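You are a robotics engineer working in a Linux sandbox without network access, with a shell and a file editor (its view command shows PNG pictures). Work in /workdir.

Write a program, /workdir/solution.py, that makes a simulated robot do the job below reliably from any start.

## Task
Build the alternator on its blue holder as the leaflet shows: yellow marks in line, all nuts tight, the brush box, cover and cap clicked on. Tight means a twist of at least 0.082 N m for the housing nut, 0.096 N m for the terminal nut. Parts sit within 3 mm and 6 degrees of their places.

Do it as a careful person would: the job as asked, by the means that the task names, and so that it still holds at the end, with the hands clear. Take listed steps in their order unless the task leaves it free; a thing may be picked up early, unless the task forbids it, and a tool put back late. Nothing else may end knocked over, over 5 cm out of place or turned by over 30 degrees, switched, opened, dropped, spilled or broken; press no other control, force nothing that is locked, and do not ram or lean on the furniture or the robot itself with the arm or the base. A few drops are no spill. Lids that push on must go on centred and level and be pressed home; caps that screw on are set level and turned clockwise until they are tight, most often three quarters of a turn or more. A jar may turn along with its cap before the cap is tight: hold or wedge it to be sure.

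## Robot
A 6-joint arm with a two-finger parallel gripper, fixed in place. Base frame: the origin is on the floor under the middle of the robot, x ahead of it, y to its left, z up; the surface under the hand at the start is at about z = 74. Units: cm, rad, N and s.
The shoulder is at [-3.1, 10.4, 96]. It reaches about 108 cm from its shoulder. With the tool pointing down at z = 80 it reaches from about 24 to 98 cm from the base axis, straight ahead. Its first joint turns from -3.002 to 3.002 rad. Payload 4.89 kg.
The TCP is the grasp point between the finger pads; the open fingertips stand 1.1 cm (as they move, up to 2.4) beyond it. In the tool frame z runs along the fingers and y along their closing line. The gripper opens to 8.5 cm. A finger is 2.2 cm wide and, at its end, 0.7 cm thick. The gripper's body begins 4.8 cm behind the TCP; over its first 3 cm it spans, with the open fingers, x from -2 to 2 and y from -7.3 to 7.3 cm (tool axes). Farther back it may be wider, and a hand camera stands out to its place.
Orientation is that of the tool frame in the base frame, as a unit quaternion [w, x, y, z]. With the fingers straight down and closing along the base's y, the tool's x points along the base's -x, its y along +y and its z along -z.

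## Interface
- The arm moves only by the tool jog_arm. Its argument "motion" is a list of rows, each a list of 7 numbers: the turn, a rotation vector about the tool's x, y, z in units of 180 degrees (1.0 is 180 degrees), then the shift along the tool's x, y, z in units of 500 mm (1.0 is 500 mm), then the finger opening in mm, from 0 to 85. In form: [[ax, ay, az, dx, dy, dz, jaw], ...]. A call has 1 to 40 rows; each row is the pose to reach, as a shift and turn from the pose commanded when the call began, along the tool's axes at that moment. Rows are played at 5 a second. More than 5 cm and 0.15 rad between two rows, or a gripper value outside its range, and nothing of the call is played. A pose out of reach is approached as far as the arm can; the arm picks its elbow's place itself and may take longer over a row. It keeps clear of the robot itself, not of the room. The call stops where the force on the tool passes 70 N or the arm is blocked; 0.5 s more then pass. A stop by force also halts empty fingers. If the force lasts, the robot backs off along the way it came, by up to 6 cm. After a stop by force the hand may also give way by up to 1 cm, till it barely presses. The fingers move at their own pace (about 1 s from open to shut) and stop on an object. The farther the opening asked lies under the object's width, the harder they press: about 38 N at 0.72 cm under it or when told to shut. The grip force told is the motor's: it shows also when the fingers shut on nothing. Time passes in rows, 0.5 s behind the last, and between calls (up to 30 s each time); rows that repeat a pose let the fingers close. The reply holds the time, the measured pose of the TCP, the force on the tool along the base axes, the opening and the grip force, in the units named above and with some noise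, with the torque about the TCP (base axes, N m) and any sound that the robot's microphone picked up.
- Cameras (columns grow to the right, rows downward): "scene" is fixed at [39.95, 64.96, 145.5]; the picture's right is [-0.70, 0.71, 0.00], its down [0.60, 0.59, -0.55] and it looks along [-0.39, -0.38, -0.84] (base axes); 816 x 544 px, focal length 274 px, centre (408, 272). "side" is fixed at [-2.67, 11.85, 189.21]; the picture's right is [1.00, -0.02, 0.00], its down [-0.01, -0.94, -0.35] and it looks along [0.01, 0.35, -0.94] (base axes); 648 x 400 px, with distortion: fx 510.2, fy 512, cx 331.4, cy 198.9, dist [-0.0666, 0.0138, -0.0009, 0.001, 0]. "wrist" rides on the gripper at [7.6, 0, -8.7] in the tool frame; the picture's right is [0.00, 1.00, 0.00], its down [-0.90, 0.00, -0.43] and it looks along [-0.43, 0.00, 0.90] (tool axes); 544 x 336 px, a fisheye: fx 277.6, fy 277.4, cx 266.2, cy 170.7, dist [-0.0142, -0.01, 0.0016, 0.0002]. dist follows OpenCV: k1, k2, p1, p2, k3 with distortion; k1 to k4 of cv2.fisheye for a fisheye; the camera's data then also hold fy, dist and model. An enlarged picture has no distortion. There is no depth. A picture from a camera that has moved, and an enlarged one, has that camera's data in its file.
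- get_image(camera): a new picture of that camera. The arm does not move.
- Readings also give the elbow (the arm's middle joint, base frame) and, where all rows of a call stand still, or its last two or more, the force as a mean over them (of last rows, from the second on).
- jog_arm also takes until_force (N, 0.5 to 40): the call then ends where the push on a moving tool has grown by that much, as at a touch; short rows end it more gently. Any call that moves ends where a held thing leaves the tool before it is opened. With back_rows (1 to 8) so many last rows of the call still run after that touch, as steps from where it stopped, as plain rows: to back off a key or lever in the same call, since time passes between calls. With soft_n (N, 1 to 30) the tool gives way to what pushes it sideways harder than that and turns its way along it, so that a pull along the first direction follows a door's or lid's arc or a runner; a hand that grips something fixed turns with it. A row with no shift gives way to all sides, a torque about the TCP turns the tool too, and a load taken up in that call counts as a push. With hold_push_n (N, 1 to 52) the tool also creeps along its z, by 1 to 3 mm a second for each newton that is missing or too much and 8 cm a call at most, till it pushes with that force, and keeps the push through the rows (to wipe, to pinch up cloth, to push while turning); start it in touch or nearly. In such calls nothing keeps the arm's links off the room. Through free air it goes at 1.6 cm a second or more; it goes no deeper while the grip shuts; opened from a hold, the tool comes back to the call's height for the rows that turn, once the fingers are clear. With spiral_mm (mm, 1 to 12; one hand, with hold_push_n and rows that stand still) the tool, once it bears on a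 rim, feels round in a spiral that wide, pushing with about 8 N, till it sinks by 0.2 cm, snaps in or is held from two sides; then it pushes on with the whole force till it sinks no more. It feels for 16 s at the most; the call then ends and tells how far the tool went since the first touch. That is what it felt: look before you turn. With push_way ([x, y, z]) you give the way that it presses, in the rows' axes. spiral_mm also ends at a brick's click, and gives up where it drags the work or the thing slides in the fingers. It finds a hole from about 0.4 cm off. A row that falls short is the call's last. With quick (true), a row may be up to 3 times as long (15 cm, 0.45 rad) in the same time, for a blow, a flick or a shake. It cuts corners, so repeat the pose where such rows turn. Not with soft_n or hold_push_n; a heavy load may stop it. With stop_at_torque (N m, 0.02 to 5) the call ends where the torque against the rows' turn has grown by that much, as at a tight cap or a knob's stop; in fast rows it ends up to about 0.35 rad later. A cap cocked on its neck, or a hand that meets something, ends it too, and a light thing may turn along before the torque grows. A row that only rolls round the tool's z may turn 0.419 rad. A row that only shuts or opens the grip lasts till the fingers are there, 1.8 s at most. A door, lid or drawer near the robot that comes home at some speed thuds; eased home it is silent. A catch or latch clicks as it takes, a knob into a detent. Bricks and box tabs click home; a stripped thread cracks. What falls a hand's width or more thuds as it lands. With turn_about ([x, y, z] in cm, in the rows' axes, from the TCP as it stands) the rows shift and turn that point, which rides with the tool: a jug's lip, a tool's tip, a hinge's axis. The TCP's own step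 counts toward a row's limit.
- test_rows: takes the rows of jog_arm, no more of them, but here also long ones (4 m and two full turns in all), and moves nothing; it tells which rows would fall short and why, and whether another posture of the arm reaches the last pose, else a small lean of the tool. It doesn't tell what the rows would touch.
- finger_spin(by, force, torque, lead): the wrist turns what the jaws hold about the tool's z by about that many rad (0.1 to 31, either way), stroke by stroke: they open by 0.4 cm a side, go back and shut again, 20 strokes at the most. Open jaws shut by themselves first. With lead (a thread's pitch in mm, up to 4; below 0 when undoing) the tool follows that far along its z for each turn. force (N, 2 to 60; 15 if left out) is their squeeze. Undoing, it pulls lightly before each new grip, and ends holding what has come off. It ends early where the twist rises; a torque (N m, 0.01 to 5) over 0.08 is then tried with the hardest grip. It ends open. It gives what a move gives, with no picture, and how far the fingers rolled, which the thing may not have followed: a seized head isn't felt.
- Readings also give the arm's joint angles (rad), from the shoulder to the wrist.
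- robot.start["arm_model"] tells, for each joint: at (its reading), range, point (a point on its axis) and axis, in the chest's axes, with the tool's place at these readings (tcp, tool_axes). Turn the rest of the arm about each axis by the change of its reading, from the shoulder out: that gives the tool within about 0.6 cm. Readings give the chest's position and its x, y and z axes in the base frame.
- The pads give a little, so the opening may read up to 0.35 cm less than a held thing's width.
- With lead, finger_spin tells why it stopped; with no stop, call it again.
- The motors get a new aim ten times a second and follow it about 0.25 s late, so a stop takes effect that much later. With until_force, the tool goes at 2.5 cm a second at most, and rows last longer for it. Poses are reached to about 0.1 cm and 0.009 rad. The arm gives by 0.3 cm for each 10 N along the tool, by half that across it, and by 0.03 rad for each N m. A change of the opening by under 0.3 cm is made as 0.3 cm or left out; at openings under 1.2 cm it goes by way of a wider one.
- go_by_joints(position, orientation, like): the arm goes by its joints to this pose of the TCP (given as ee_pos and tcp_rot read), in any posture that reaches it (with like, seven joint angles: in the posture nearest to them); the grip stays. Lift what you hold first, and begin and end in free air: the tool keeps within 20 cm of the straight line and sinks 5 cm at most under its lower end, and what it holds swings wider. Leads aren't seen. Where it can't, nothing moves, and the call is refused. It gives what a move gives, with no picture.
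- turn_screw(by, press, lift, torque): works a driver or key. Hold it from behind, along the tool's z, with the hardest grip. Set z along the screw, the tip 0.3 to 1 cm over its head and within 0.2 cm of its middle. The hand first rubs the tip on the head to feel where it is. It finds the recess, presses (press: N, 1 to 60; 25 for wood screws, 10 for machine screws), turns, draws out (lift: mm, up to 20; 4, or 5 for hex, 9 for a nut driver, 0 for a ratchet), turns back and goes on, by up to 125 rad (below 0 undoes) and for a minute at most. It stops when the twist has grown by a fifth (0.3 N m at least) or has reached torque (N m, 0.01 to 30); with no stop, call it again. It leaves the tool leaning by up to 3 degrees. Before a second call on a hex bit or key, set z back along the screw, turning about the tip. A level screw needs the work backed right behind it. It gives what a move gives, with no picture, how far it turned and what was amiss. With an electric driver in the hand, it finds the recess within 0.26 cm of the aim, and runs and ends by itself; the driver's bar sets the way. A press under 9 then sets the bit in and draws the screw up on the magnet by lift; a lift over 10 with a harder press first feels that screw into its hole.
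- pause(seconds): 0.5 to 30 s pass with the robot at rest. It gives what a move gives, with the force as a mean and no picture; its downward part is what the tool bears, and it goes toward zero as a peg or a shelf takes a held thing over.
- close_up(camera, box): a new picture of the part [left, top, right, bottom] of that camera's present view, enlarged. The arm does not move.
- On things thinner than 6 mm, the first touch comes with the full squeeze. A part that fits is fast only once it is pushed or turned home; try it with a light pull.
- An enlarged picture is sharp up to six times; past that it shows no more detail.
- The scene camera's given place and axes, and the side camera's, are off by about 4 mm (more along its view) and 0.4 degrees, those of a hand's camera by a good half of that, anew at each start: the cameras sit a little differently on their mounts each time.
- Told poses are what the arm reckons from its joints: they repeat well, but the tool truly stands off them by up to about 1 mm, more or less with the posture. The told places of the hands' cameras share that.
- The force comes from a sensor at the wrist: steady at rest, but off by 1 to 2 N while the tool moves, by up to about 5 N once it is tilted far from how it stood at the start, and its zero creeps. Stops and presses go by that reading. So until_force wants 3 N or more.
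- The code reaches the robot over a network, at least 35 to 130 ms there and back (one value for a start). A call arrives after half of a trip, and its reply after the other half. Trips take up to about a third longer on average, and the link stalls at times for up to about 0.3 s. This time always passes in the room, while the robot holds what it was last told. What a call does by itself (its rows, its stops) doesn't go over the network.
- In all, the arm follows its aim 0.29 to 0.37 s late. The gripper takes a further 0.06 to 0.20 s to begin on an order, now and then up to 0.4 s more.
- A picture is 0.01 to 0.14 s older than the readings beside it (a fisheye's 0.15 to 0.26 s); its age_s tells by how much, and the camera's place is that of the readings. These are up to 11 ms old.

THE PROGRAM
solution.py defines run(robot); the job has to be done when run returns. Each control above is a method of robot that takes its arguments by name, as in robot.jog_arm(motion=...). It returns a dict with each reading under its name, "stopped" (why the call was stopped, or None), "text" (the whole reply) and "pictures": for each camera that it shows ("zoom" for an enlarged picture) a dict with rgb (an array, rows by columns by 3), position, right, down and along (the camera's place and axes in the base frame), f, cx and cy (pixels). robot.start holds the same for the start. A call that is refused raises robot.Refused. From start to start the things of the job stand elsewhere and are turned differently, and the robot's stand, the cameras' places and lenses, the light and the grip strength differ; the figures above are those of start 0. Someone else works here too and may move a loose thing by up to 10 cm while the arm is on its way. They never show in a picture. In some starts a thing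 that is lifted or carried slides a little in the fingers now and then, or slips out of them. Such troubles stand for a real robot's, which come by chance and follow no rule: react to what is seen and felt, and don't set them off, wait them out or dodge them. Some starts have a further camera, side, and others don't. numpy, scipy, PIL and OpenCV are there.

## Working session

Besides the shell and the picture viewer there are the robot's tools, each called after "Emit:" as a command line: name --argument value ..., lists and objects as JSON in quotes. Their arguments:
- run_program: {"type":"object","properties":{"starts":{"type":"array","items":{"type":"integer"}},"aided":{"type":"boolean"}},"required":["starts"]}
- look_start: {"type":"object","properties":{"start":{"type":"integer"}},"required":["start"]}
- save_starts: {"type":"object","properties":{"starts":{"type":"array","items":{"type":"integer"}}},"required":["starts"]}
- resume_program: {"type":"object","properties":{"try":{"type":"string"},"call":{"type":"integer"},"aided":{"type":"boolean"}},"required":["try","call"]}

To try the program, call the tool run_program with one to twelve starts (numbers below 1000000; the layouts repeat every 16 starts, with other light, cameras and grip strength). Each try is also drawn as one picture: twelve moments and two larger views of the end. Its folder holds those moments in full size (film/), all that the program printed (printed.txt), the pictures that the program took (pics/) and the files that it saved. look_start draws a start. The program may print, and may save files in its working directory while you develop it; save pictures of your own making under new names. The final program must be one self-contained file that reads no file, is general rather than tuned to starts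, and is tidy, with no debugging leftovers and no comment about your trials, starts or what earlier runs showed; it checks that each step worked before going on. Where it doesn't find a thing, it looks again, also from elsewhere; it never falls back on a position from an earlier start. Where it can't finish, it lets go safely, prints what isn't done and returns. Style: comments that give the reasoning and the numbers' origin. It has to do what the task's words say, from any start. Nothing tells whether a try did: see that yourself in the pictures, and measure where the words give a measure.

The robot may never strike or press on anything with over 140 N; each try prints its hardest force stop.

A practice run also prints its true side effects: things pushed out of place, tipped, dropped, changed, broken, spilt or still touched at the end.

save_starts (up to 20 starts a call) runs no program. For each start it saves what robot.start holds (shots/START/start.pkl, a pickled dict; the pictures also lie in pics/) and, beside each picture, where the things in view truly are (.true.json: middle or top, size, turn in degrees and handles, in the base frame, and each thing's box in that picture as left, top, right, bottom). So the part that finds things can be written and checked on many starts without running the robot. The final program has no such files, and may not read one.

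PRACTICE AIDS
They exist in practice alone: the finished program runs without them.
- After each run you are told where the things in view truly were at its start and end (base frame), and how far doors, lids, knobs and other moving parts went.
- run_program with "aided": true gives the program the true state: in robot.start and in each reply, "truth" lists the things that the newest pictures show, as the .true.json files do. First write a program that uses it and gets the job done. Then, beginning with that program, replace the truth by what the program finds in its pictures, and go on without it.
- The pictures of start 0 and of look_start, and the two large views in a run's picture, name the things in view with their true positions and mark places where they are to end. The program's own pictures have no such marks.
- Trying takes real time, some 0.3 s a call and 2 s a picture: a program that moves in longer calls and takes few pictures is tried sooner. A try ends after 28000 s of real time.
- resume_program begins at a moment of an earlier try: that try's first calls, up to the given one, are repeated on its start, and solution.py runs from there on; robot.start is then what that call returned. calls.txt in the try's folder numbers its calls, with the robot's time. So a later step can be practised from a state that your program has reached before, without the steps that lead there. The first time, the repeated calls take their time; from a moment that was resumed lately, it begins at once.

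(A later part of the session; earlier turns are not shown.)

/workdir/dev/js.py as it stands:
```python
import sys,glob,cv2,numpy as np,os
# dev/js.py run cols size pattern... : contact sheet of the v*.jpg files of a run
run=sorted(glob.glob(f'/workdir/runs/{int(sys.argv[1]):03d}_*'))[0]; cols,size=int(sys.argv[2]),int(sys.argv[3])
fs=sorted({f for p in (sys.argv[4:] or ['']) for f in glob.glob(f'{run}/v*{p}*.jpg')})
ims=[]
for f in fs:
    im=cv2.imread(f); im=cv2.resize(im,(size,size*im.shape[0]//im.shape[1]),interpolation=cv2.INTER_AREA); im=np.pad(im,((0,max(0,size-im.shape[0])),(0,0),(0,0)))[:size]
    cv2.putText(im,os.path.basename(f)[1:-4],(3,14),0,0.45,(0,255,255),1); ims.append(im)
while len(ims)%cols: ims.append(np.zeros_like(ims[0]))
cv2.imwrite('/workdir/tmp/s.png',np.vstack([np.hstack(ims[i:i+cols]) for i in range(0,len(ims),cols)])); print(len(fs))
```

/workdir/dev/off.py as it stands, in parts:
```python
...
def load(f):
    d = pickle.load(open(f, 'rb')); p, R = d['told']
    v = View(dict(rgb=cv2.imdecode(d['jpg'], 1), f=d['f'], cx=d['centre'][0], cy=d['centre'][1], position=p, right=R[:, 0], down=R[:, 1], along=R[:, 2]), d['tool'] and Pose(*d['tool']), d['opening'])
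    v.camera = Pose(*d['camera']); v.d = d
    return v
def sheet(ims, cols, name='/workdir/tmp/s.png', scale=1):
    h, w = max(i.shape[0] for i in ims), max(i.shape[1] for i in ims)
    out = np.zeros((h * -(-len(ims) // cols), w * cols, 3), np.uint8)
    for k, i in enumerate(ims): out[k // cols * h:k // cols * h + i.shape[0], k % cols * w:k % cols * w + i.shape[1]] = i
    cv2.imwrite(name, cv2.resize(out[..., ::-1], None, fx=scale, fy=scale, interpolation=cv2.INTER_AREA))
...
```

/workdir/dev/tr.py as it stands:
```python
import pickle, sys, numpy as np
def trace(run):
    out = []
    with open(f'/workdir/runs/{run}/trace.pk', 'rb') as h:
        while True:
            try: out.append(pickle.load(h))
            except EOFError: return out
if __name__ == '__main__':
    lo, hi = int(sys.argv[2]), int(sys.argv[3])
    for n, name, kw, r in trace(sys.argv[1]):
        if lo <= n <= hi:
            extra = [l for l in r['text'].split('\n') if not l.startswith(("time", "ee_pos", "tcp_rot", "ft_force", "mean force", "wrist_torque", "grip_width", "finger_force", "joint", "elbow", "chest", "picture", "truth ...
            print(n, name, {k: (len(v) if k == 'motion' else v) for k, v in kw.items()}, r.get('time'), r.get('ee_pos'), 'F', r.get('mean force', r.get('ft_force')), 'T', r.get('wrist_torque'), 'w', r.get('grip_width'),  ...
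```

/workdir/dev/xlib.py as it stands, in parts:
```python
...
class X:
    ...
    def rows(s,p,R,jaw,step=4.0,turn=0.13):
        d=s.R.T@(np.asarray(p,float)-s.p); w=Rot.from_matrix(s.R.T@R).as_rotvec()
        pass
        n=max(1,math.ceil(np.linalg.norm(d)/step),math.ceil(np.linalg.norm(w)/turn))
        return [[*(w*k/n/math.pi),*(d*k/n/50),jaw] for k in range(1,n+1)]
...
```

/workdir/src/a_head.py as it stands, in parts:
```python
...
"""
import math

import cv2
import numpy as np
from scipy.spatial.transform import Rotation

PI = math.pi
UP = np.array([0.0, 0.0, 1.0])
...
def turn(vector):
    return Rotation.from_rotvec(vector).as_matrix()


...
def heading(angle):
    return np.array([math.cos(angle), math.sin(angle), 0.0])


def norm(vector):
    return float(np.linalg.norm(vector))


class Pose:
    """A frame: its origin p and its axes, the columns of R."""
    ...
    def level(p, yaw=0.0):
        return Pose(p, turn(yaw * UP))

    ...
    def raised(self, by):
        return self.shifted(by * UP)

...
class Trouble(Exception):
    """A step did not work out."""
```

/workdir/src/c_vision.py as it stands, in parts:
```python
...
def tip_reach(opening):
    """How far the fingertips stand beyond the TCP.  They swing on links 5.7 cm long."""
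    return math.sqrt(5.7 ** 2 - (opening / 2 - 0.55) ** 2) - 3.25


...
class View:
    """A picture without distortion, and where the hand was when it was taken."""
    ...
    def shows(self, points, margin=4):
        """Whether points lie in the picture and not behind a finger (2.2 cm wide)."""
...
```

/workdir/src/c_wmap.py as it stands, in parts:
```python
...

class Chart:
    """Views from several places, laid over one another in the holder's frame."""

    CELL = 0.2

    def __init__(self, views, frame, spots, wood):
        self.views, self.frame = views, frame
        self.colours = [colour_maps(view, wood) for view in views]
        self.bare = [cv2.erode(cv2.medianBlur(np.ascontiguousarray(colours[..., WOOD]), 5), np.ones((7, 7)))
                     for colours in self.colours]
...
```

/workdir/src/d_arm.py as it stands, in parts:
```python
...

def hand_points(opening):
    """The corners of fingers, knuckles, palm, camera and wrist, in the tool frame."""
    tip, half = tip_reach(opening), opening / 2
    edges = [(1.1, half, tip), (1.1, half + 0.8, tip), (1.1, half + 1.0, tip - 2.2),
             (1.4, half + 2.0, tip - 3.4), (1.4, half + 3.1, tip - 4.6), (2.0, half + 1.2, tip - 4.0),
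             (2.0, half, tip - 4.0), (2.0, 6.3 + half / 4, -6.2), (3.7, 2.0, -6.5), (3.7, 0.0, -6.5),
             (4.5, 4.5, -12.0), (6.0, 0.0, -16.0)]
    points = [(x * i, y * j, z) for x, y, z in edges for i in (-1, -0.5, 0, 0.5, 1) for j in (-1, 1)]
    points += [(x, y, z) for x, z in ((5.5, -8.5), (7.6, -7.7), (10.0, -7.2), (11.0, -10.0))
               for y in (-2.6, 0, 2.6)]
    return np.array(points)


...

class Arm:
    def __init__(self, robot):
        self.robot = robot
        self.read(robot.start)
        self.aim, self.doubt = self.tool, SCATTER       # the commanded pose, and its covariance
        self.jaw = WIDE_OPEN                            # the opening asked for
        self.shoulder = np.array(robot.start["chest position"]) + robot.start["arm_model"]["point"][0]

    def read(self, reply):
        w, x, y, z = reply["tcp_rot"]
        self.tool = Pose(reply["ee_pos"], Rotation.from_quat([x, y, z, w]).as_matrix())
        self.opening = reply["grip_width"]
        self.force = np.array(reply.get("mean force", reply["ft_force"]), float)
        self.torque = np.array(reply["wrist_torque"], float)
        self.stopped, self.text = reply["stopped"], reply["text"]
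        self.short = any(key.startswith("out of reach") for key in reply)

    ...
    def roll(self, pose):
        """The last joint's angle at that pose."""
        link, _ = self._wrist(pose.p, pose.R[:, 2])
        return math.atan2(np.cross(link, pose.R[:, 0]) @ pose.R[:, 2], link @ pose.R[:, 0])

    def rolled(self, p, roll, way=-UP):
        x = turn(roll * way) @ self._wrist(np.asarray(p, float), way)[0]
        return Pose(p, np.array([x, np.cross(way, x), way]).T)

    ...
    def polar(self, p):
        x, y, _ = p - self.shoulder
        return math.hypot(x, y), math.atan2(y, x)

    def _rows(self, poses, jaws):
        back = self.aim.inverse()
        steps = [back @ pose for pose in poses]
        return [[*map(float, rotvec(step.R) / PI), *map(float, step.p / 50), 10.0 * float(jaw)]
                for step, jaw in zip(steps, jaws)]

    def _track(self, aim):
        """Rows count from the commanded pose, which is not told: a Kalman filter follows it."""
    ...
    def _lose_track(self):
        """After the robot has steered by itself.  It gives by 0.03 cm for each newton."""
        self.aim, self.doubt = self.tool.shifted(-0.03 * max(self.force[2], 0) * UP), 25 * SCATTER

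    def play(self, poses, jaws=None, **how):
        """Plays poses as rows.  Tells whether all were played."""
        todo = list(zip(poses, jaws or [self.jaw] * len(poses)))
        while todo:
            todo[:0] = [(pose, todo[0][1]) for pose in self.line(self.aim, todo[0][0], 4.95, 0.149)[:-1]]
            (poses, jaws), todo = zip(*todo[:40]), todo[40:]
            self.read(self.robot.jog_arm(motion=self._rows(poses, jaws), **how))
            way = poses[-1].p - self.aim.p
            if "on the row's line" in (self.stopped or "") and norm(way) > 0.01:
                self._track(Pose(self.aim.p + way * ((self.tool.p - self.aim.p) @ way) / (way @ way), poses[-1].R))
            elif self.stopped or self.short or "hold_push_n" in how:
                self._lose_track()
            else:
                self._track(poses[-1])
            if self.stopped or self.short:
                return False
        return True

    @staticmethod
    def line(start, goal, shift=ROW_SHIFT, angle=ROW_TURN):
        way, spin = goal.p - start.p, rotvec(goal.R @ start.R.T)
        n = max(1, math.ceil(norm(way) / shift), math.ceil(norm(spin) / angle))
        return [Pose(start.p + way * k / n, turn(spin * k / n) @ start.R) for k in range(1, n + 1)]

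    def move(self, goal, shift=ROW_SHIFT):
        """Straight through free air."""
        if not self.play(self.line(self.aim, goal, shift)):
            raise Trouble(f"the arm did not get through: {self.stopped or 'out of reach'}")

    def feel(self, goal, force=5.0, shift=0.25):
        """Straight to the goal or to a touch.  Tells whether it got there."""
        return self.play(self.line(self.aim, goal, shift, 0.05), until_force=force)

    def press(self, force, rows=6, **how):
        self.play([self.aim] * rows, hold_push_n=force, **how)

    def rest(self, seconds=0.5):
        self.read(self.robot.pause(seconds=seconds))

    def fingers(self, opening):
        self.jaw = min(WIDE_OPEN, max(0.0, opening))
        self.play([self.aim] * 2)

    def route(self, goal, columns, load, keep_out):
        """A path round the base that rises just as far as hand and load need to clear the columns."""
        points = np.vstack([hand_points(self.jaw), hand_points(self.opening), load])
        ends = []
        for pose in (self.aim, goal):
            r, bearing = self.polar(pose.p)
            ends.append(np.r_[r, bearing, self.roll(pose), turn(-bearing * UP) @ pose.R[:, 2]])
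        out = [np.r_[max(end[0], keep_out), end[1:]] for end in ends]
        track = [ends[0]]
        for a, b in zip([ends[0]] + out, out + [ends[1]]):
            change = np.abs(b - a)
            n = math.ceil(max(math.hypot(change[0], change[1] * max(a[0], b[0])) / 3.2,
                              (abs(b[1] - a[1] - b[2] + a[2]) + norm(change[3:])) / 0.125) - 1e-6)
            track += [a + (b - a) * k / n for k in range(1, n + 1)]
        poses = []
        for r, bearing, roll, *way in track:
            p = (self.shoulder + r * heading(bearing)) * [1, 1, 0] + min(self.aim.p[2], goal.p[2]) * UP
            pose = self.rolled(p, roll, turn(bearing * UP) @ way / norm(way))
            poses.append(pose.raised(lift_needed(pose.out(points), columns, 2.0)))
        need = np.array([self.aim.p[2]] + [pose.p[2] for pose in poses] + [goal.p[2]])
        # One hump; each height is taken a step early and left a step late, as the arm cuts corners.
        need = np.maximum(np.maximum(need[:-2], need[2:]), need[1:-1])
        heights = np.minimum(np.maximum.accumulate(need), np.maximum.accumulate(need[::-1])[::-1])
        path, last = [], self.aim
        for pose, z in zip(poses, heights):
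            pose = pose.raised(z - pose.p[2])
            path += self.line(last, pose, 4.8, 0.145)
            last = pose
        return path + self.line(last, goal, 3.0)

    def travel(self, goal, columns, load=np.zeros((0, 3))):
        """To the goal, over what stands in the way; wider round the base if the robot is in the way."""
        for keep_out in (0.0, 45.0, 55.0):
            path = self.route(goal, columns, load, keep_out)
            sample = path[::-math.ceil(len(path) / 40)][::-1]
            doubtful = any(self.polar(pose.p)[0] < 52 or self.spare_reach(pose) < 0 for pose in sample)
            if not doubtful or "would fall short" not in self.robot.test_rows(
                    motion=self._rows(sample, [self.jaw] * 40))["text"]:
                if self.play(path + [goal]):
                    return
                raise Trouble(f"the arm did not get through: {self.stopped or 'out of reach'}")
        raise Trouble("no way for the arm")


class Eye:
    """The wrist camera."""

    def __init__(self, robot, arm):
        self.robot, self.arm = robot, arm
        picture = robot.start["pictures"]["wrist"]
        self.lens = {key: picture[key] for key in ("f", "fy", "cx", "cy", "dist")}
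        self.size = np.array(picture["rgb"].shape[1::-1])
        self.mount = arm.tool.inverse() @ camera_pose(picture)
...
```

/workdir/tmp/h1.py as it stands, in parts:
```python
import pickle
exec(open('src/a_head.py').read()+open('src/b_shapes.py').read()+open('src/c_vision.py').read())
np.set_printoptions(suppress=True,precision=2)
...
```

View /workdir/tmp/s.png

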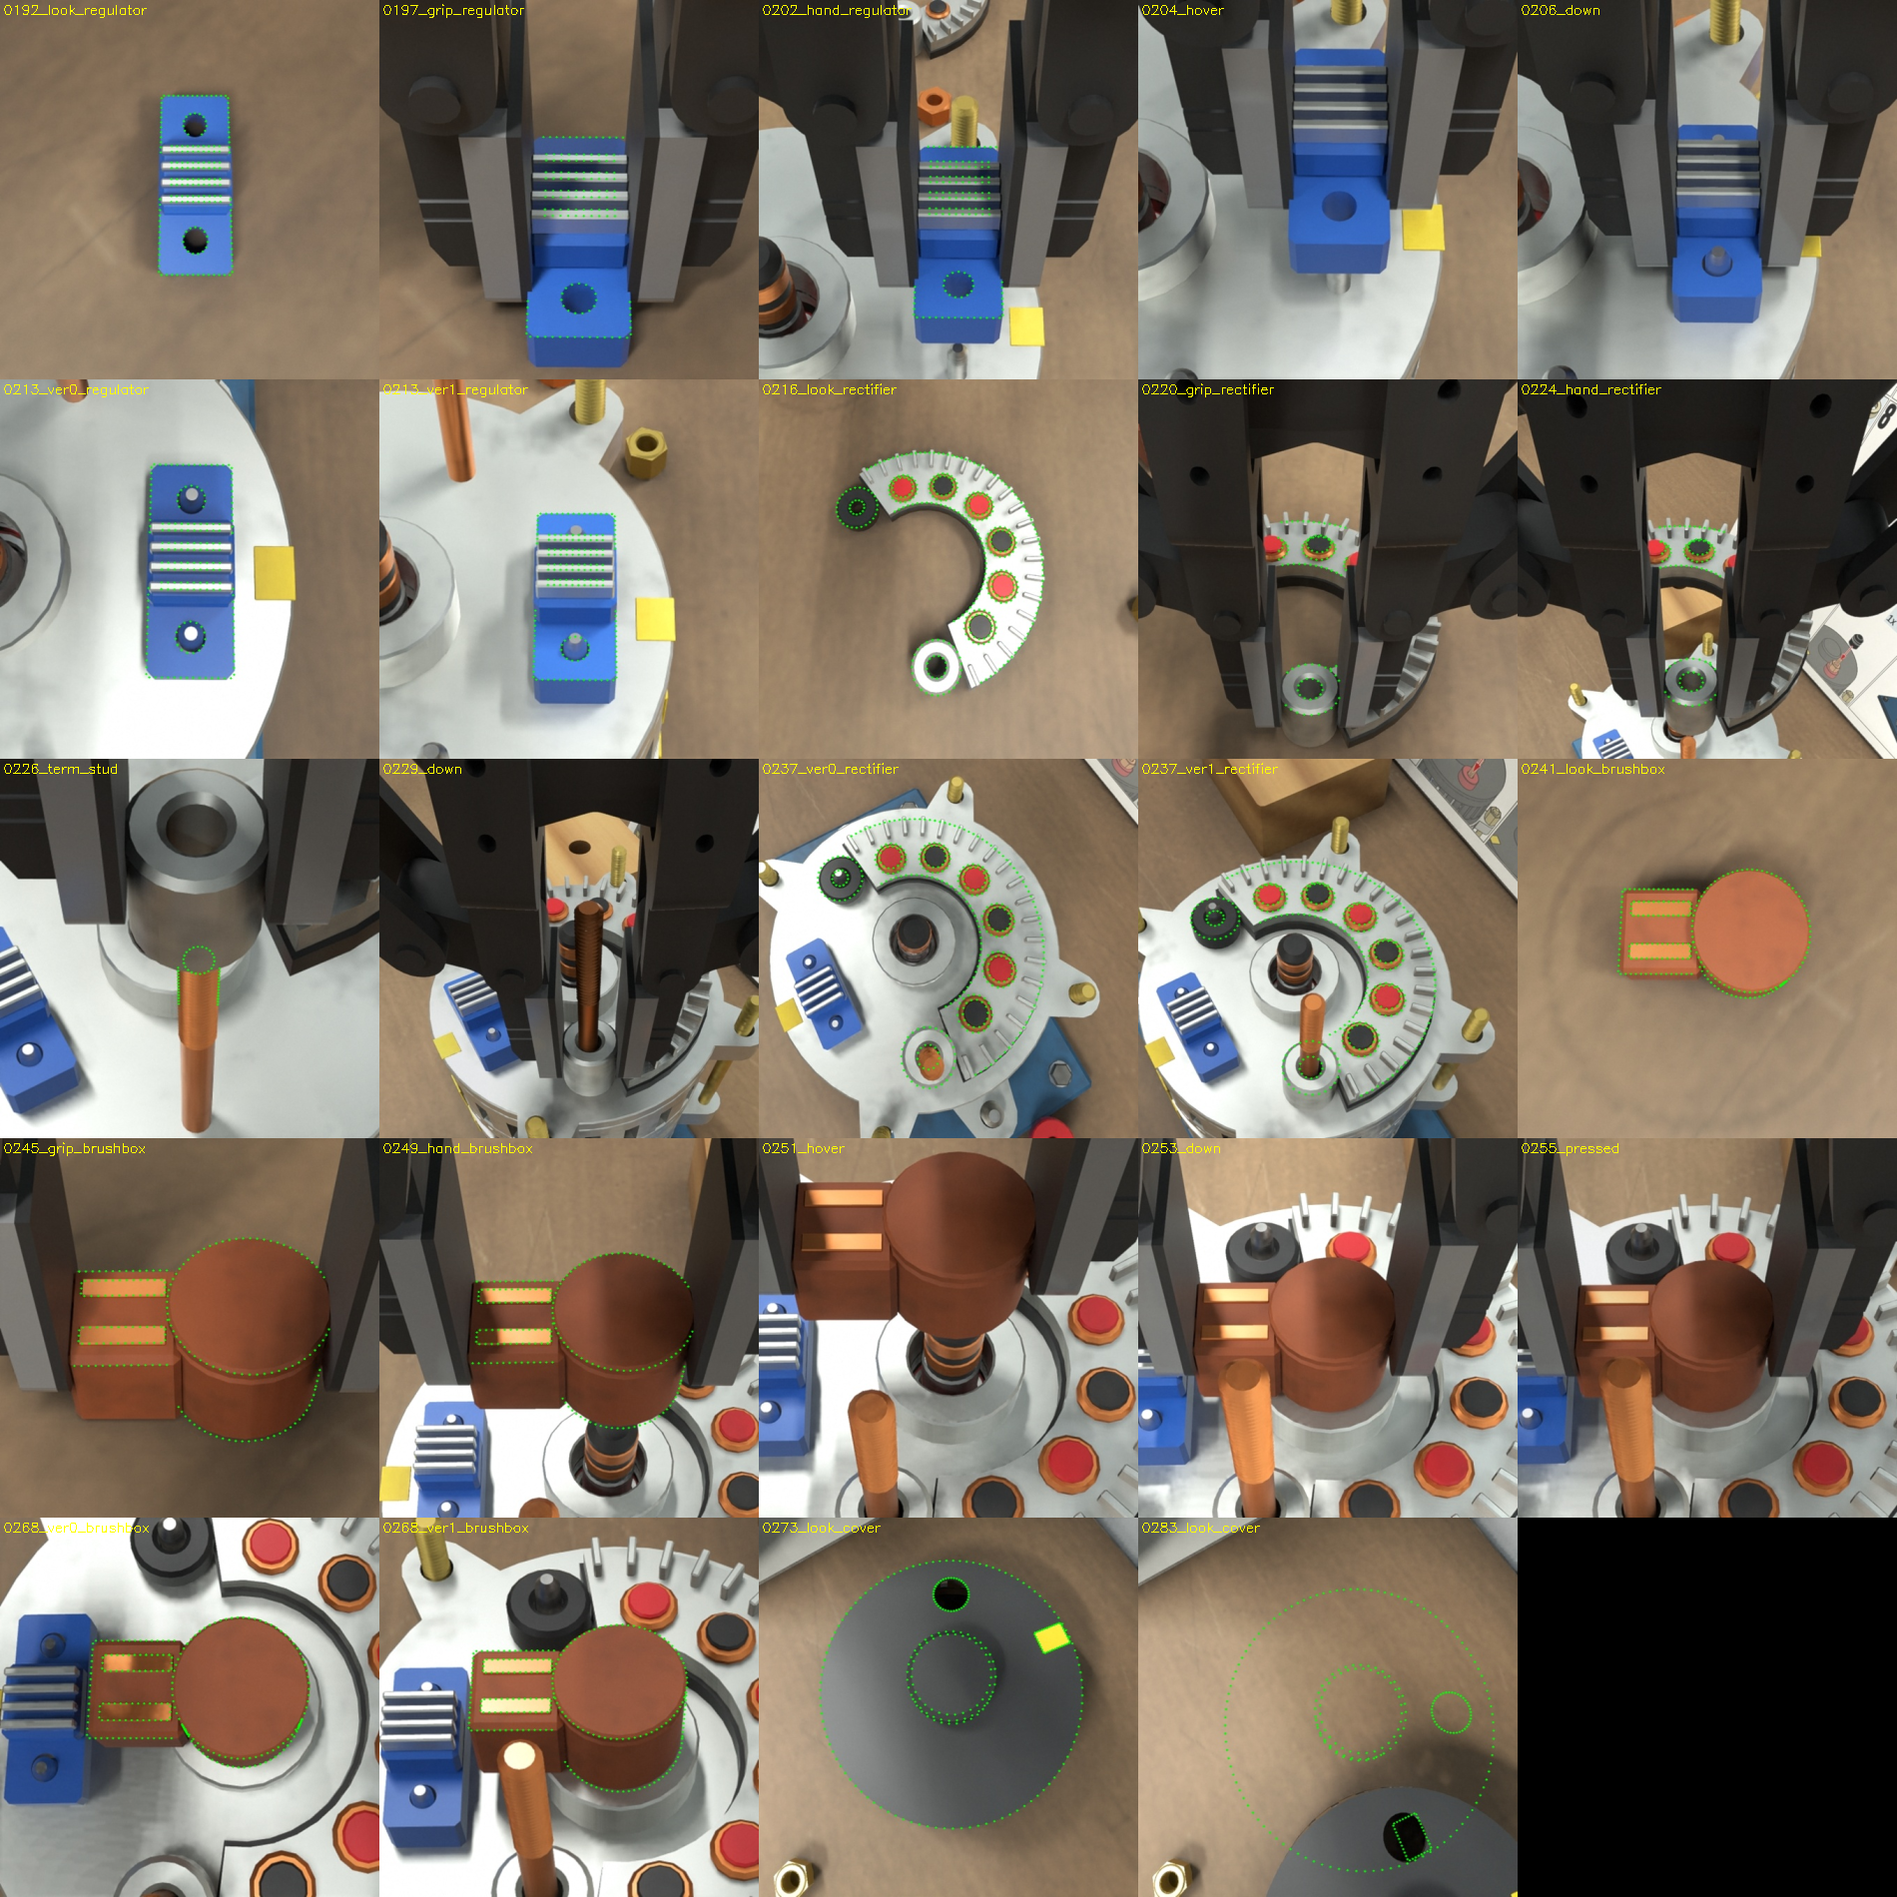

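```bash
cd /workdir
mkdir -p old && cp -r src old/src_0215
python3 - <<'EOF'
s=open('src/d_arm.py').read()
a=s.index('def hand_points(opening):'); b=s.index('class Arm:')
s=s[:a]+'''def hand_yaw(pose):
    return Pose(R=pose.R * [-1, 1, -1]).yaw


@functools.lru_cache(maxsize=None)
def hand_points(opening, step=0.7):
    """Points all over fingers, knuckles, palm, wrist and camera, in the tool frame."""
    tip, half = tip_reach(opening), opening / 2

    def steps(a, b):
        return np.linspace(a, b, 1 + math.ceil(abs(b - a) / step))

    def frame(x0, x1, y0, y1, z):
        return ([(x, y, z) for x in steps(x0, x1) for y in (y0, y1, -y0, -y1)]
                + [(x, side * y, z) for x in (x0, x1) for y in steps(y0, y1) for side in (-1, 1)])

    # Cuts through a finger, from its root to its tip: z, half its width, its inner and outer y.
    cuts = np.array([(-9.5, 2.0, 0.0, 5.5), (-6.2, 2.0, 0.0, 6.3 + half / 4), (tip - 4.6, 2.0, half, half + 3.1),
                     (tip - 4.0, 2.0, half, half + 2.6), (tip - 3.4, 1.4, half, half + 2.0),
                     (tip - 2.2, 1.1, half, half + 1.0), (tip, 1.1, half, half + 0.8)])
    points = []
    for z in np.r_[steps(-9.5, tip), cuts[:, 0]]:
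        wide, inner, outer = (np.interp(z, cuts[:, 0], cuts[:, k]) for k in (1, 2, 3))
        points += frame(-wide, wide, inner, outer, z)
    for z, r in ((-6.5, 3.8), (-9.0, 4.0), (-12.0, 4.6), (-16.0, 5.0), (-20.0, 5.5), (-25.0, 6.5)):
        points += [r * heading(a / r) + z * UP for a in steps(0, 2 * PI * r)]
    for z in (-7.3, -10.0):
        points += frame(5.5, 11.0, 0.0, 2.6, z)
    return np.unique(np.round(points, 2), axis=0)


def beside(points, columns):
    """The columns (x, y, radius, top) near the points, and each point's distance from their walls."""
    low, high, reach = points[:, :2].min(0), points[:, :2].max(0), columns[:, 2:3] + 2.0
    near = ((columns[:, :2] > low - reach) & (columns[:, :2] < high + reach)).all(1)
    columns = columns[near & (columns[:, 3] > points[:, 2].min() - 2.0)]
    return columns, cdist(points[:, :2], columns[:, :2]) - columns[:, 2]


def gap(points, columns):
    """How near the points come to any of the columns, up to 2 cm."""
    columns, aside = beside(points, columns)
    return float(np.maximum(aside, points[:, 2:] - columns[:, 3]).min(initial=2.0))


def lift_needed(points, columns):
    """How far the points must rise to pass the columns by 2 cm."""
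    columns, aside = beside(points, columns)
    return float((columns[:, 3] + 2.0 - points[:, 2:])[aside < 2.0].max(initial=0.0))


'''+s[b:]
s=s.replace('''        self.stopped, self.text = reply["stopped"], reply["text"]
''','''        self.stopped = reply["stopped"] or ""
        self.heard = str(reply.get("heard", ""))
''')
s=s.replace('''"on the row's line" in (self.stopped or "")''','''"on the row's line" in self.stopped''')
a=s.index('    def play(self'); b=s.index('    @staticmethod\n    def line')
s=s[:a]+'''    def _send(self, poses, jaws, **how):
        self.read(self.robot.jog_arm(motion=self._rows(poses, jaws), **how))
        way = poses[-1].p - self.aim.p
        if "on the row's line" in self.stopped and norm(way) > 0.01:
            self._track(Pose(self.aim.p + way * ((self.tool.p - self.aim.p) @ way) / (way @ way), poses[-1].R))
        elif self.stopped or self.short or "hold_push_n" in how:
            self._lose_track()
        else:
            self._track(poses[-1])
        return not (self.stopped or self.short)

    def play(self, poses, **how):
        """Plays poses as rows.  Tells whether all were played."""
        while poses:
            poses = self.line(self.aim, poses[0], 4.95, 0.149) + poses[1:]
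            if not self._send(poses[:40], [self.jaw] * 40, **how):
                return False
            poses = poses[40:]
        return True

'''+s[b:]
a=s.index('    def route(self'); b=s.index('class Eye:')
s=s[:a]+'''    @staticmethod
    def rolls(start, angle, step=0.41):
        """Rows that only roll, and so may turn by 0.419 rad each.  Clockwise from above is positive."""
        n = max(1, math.ceil(abs(angle) / step))
        return [start @ Pose.level((0, 0, 0), angle * k / n) for k in range(1, n + 1)]

    def stroke(self, angle, step, **how):
        """Rolls with the fingers shut.  Tells whether it went all the way."""
        return self._send(self.rolls(self.aim, angle, step), [self.jaw] * 40, **how)

    def regrip(self, p, angle, wide, tight):
        """Opens, goes to p, rolls by that angle and shuts again."""
        start = Pose(p, self.rolled(p, self.roll(self.aim)).R)
        rolls = self.rolls(start, angle)
        self.jaw = tight
        # The arm follows 0.3 s late: one row at rest lets it arrive before the fingers do.
        return self._send([self.aim, start] + rolls + [rolls[-1]] * 2, [wide] * (len(rolls) + 3) + [tight])

    def route(self, goal, columns, points, near, far):
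        """A path round the base, between the radii near and far, that rises just enough to clear the columns."""
        ends = []
        for pose in (self.aim, goal):
            r, bearing = self.polar(pose.p)
            ends.append(np.r_[r, bearing, self.roll(pose), turn(-bearing * UP) @ pose.R[:, 2]])
        out = [np.r_[np.clip(end[0], near, far), end[1:]] for end in ends]
        track = [ends[0]]
        for a, b in zip([ends[0]] + out, out + [ends[1]]):
            change = np.abs(b - a)
            n = math.ceil(max(math.hypot(change[0], change[1] * max(a[0], b[0])) / 3.2,
                              (abs(b[1] - a[1] - b[2] + a[2]) + norm(change[3:])) / 0.125) - 1e-6)
            track += [a + (b - a) * k / n for k in range(1, n + 1)]
        poses = []
        for r, bearing, roll, *way in track:
            p = (self.shoulder + r * heading(bearing)) * [1, 1, 0] + min(self.aim.p[2], goal.p[2]) * UP
            pose = self.rolled(p, roll, turn(bearing * UP) @ way / norm(way))
            poses.append(pose.raised(lift_needed(pose.out(points), columns)))
        need = np.array([self.aim.p[2]] + [pose.p[2] for pose in poses] + [goal.p[2]])
        # One hump; each height is taken a step early and left a step late, as the arm cuts corners.
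        need = np.maximum(np.maximum(need[:-2], need[2:]), need[1:-1])
        heights = np.minimum(np.maximum.accumulate(need), np.maximum.accumulate(need[::-1])[::-1])
        path, last = [], self.aim
        for pose, z in zip(poses, heights):
            pose = pose.raised(z - pose.p[2])
            path += self.line(last, pose, 4.8, 0.145)
            last = pose
        return path + self.line(last, goal, 3.0)

    def passable(self, path):
        """The stretch is reckoned here; whether the robot is in its own way, only the robot knows."""
        if min(map(self.spare_reach, path)) < -0.3:
            return False
        if all(r > 52 and abs(bearing) < 2.4 for r, bearing in (self.polar(pose.p) for pose in path)):
            return True
        sample = path[::-math.ceil(len(path) / 40)][::-1]
        return "would fall short" not in self.robot.test_rows(motion=self._rows(sample, [self.jaw] * 40))["text"]

    def plan(self, goal, columns, load=np.zeros((0, 3)), then=()):
        """A path to the goal from which the poses `then` can be reached too, or None."""
        points = np.vstack([hand_points(round(self.jaw, 1), 1.5), hand_points(round(self.opening, 1), 1.5), load])
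        for near, far in ((0, 200), (45, 200), (55, 200), (50, 68)):
            path = self.route(goal, columns, points, near, far)
            if self.passable(path + list(then)):
                return path + [goal]
        return None

    def follow(self, path):
        if path is None:
            raise Trouble("there is no way for the arm")
        if not self.play(path):
            raise Trouble(f"the arm did not get through: {self.stopped or 'out of reach'}")


'''+s[b:]
s=s.replace('''        if not self.play(self.line(self.aim, goal, shift)):
            raise Trouble(f"the arm did not get through: {self.stopped or 'out of reach'}")

    def feel''','''        self.follow(self.line(self.aim, goal, shift))

    def feel''')
open('src/d_arm.py','w').write(s)
s=open('src/a_head.py').read()
s=s.replace('import math\n','import functools\nimport math\n').replace('from scipy.spatial.transform','from scipy.spatial.distance import cdist\nfrom scipy.spatial.transform')
open('src/a_head.py','w').write(s)
EOF
python3 - <<'EOF'
import sys; sys.path.insert(0,'/workdir/dev')
from tr import trace
for n,name,kw,r in trace('020_start0'):
    if n in (254,): print({k:v for k,v in r.items() if k!='text'})
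import pickle,glob,json,numpy as np
for f in sorted(glob.glob('/workdir/tmp/lay*.pk')):
    d=pickle.load(open(f,'rb')); print(f[16:-3],d[0].round(1),round(np.arctan2(d[1][1,0],d[1][0,0]),2),end='; ')
for k in range(16):
    s=pickle.load(open(f'/workdir/shots/{k}/start.pkl','rb')); print(k,s['ee_pos'],list(s['pictures']), np.round(s['pictures']['scene']['position']),s['chest position'])
EOF
```

```text
{'stopped': None, 'time': 429.9, 'ee_pos': [2.55, 56.01, 90.52], 'tcp_rot': [0.002, 1.0, -0.007, 0.002], 'ft_force': [-0.3, -3.7, 18.8], 'mean force': [-0.8, -3.73, 17.65], 'wrist_torque': [-0.11, 0.08, 0.02], 'grip_width': 3.68, 'finger_force': 36.7, 'joint angles': [1.393, 0.291, 0.0, 1.876, 2.162, 1.576, -1.733], 'elbow': [7.5, 12.1, 136.7], "joints allow a turn about the tool's z of": [4.712, -1.222], 'chest position': [0.01, -0.05, 96.0], 'chest axes': [[1.0, 0.0, 0.0], [0.0, 1.0, 0.0005], [0.0, -0.0005, 1.0]], 'heard': 'snap'}
0 [ 2.4 56.5 74. ] -0.0; 1 [49.  45.4 73.9] -0.78; 2 [ 61.5 -12.6  74.1] -1.57; 20 [45.6 48.5 74. ] -0.79; 21 [45.4 56.3 74.1] -0.79; 22 [49.  52.2 74.1] -0.78; 23 [56.1 45.6 74.1] -0.78; 25 [61.4  8.  74. ] -1.57; 26 [45.5 48.8 73.8] -0.78; 27 [61.6 -7.1 74.1] -1.57; 28 [55.9 38.4 74. ] -0.79; 29 [49.3 52.6 74. ] -0.79; 3 [61.7 -2.2 74. ] -1.57; 30 [59.8 42.  73.9] -0.78; 31 [45.6 48.7 73.8] -0.78; 0 [30.04, 38.85, 110.44] ['scene', 'wrist', 'side'] [ 40.  65. 146.] [0.01, -0.01, 96.0]
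1 [55.83, 12.71, 109.63] ['scene', 'wrist', 'side'] [ 40.  50. 145.] [-0.01, -0.01, 96.0]
2 [29.17, -44.09, 109.13] ['scene', 'wrist', 'side'] [ 22.  50. 130.] [0.0, -0.01, 95.99]
3 [55.2, -27.97, 103.89] ['scene', 'wrist', 'side'] [ 22. -50. 130.] [-0.02, 0.0, 95.99]
4 [15.18, 58.55, 102.57] ['scene', 'wrist', 'side'] [ 40. -50. 146.] [-0.0, 0.01, 96.0]
5 [40.27, 38.08, 104.49] ['scene', 'wrist', 'side'] [  5. -65. 146.] [0.01, -0.01, 96.01]
6 [55.83, -5.0, 108.43] ['scene', 'wrist', 'side'] [  5.  50. 145.] [0.0, -0.01, 96.0]
7 [55.87, 4.32, 103.97] ['scene', 'wrist', 'side'] [  5.  50. 146.] [0.01, 0.02, 96.0]
8 [40.59, -43.32, 104.86] ['scene', 'wrist', 'side'] [ 22.  65. 146.] [-0.02, -0.01, 96.0]
9 [55.07, -10.29, 108.03] ['scene', 'wrist', 'side'] [ 40.  65. 146.] [-0.01, 0.01, 96.03]
10 [1.03, 48.83, 103.6] ['scene', 'wrist', 'side'] [  5.  65. 129.] [0.0, -0.01, 96.0]
11 [55.8, 27.18, 100.2] ['scene', 'wrist', 'side'] [  5.  65. 130.] [-0.0, 0.01, 96.01]
12 [51.49, 36.65, 107.05] ['scene', 'wrist', 'side'] [  5.  50. 130.] [-0.0, 0.0, 96.0]
13 [54.2, 14.23, 102.85] ['scene', 'wrist', 'side'] [ 40.  50. 145.] [-0.0, 0.01, 96.02]
14 [48.76, -15.45, 110.61] ['scene', 'wrist', 'side'] [ 40.  65. 145.] [0.01, 0.01, 95.98]
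15 [22.12, 38.59, 100.65] ['scene', 'wrist', 'side'] [ 22.  65. 145.] [-0.0, 0.0, 96.01]
```

```bash
cd /workdir && python3 - <<'EOF'
s=open('src/c_wmap.py').read()
s=s.replace('''class Chart:
''','''def blue_spots(pictures, shoulder, height):
    """Places within reach where a fixed camera shows a blue patch amid wood, the likeliest first."""
    grid = np.arange(-100.0, 100.0)
    points = np.dstack([*np.meshgrid(grid, grid), np.full((200, 200), height + 1.5)])
    away = np.linalg.norm((points - shoulder)[..., :2], axis=2)
    score = np.zeros(away.shape)
    for name in set(pictures) - {"wrist"}:
        view = View(pictures[name])
        red, green, blue = np.log(view.sample(view.rgb, points).astype(np.float32) + 8).transpose(2, 0, 1)
        shown = view.shows(points).astype(np.float32)
        patch = cv2.GaussianBlur(shown * (blue - red > 0.35) * (blue - green > 0.08), (0, 0), 4)
        wood = cv2.GaussianBlur(shown * (red - blue > 0.15) * (red > green), (0, 0), 12)
        score += patch * (0.05 + wood) * (away > 35) * (away < 90)
    while score.max() > 0.04:
        best = points[np.unravel_index(score.argmax(), score.shape)]
        yield best - 1.5 * UP
        score[np.linalg.norm(points - best, axis=2) < 14] = 0


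class Chart:
''')
open('src/c_wmap.py','w').write(s)
EOF
cat > tmp/t8.py <<'EOF'
exec(open('/workdir/dev/off.py').read())
ims=[]
for k in range(16):
    s=pickle.load(open(f'/workdir/shots/{k}/start.pkl','rb')); sh=np.array(s["chest position"]) + s["arm_model"]["point"][0]
    f=glob.glob(f'/workdir/tmp/lay{k}.pk')+glob.glob(f'/workdir/tmp/lay{k+16}.pk'); H=pickle.load(open(f[0],'rb'))[0] if f else np.zeros(3)
    for names in (('scene','side'),('scene',)):
        l=list(blue_spots({n:s['pictures'][n] for n in names},sh,74.))
        print(k,[(round(norm((p-H)[:2]),1) if f else p[:2]) for p in l],end=' | ')
    print()
    if k==8:
        for n in ('scene','side'): ims.append(s['pictures'][n]['rgb'])
sheet(ims,2)
EOF
python3 tmp/t8.py
```

```text
0 [0.7, 39.5, 13.6, 61.8, 14.4, 19.9] | 0 [1.5, 12.6] | 
1 [2.4, 12.2, 15.9, 12.4, 22.6, 14.1] | 1 [1.4, 13.2] | 
2 [1.6, 14.9, 13.3, 35.6, 15.0, 18.5, 75.9, 28.4, 81.7] | 2 [0.8, 35.6, 14.6, 13.7, 75.9, 81.7] | 
3 [1.9, 15.1, 12.9, 18.7, 35.2, 14.7, 26.3, 16.2] | 3 [1.1, 14.9, 13.2, 19.9] | 
4 [5.7, 8.6, 54.8, 27.8, 21.2] | 4 [6.5, 7.9, 54.8, 27.7] | 
5 [3.3, 39.4, 11.7, 16.4, 36.7, 44.9, 14.6, 18.7, 53.4, 17.8] | 5 [3.6, 39.4, 44.9, 36.7, 15.8, 11.0, 53.4, 14.7] | 
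6 [1.2, 13.3, 15.0, 68.5, 84.1] | 6 [1.2, 13.3, 15.0] | 
7 [0.6, 13.8, 58.4, 14.5, 46.3, 34.7, 21.9, 67.4, 14.1, 105.0] | 7 [1.6, 13.1, 34.7, 15.3] | 
8 [array([ 62., -13.]), array([ 49., -52.]), array([ 27., -28.]), array([ 62., -27.]), array([62.,  1.]), array([ 57., -74.]), array([41.,  0.]), array([ 82., -29.]), array([ 48., -30.]), array([34., 21.]), array([  2., -44.])] | 8 [array([ 62., -14.]), array([ 27., -28.]), array([62.,  0.]), array([ 62., -28.]), array([ 82., -29.]), array([ 48., -30.]), array([  2., -44.])] | 
9 [1.0, 47.2, 56.5, 45.6, 15.0, 13.0, 67.8, 37.7, 62.0, 71.3, 22.1, 13.6, 15.1, 14.2] | 9 [0.4, 14.0, 37.4, 14.0] | 
10 [1.0, 13.2, 48.8, 15.1, 79.0, 103.6, 20.1] | 10 [1.0, 13.2, 103.6, 15.1] | 
11 [1.6, 14.2, 41.2, 15.3, 13.6, 64.0, 17.8, 64.2] | 11 [1.6, 14.2, 64.0, 15.2] | 
12 [1.0, 13.9, 14.6, 21.4] | 12 [1.9, 13.4, 15.3] | 
13 [2.7, 59.9, 11.7, 65.4, 36.6, 21.4, 13.4, 16.8, 29.8, 57.7, 104.2, 15.7] | 13 [3.8, 10.4, 26.7, 104.2] | 
14 [2.0, 12.6, 15.8, 36.2, 93.7, 106.1] | 14 [1.6, 12.8, 36.2] | 
15 [0.7, 14.8, 13.6, 29.5, 44.1, 27.4, 13.8] | 15 [1.0, 14.1, 14.2, 43.5] | 
```

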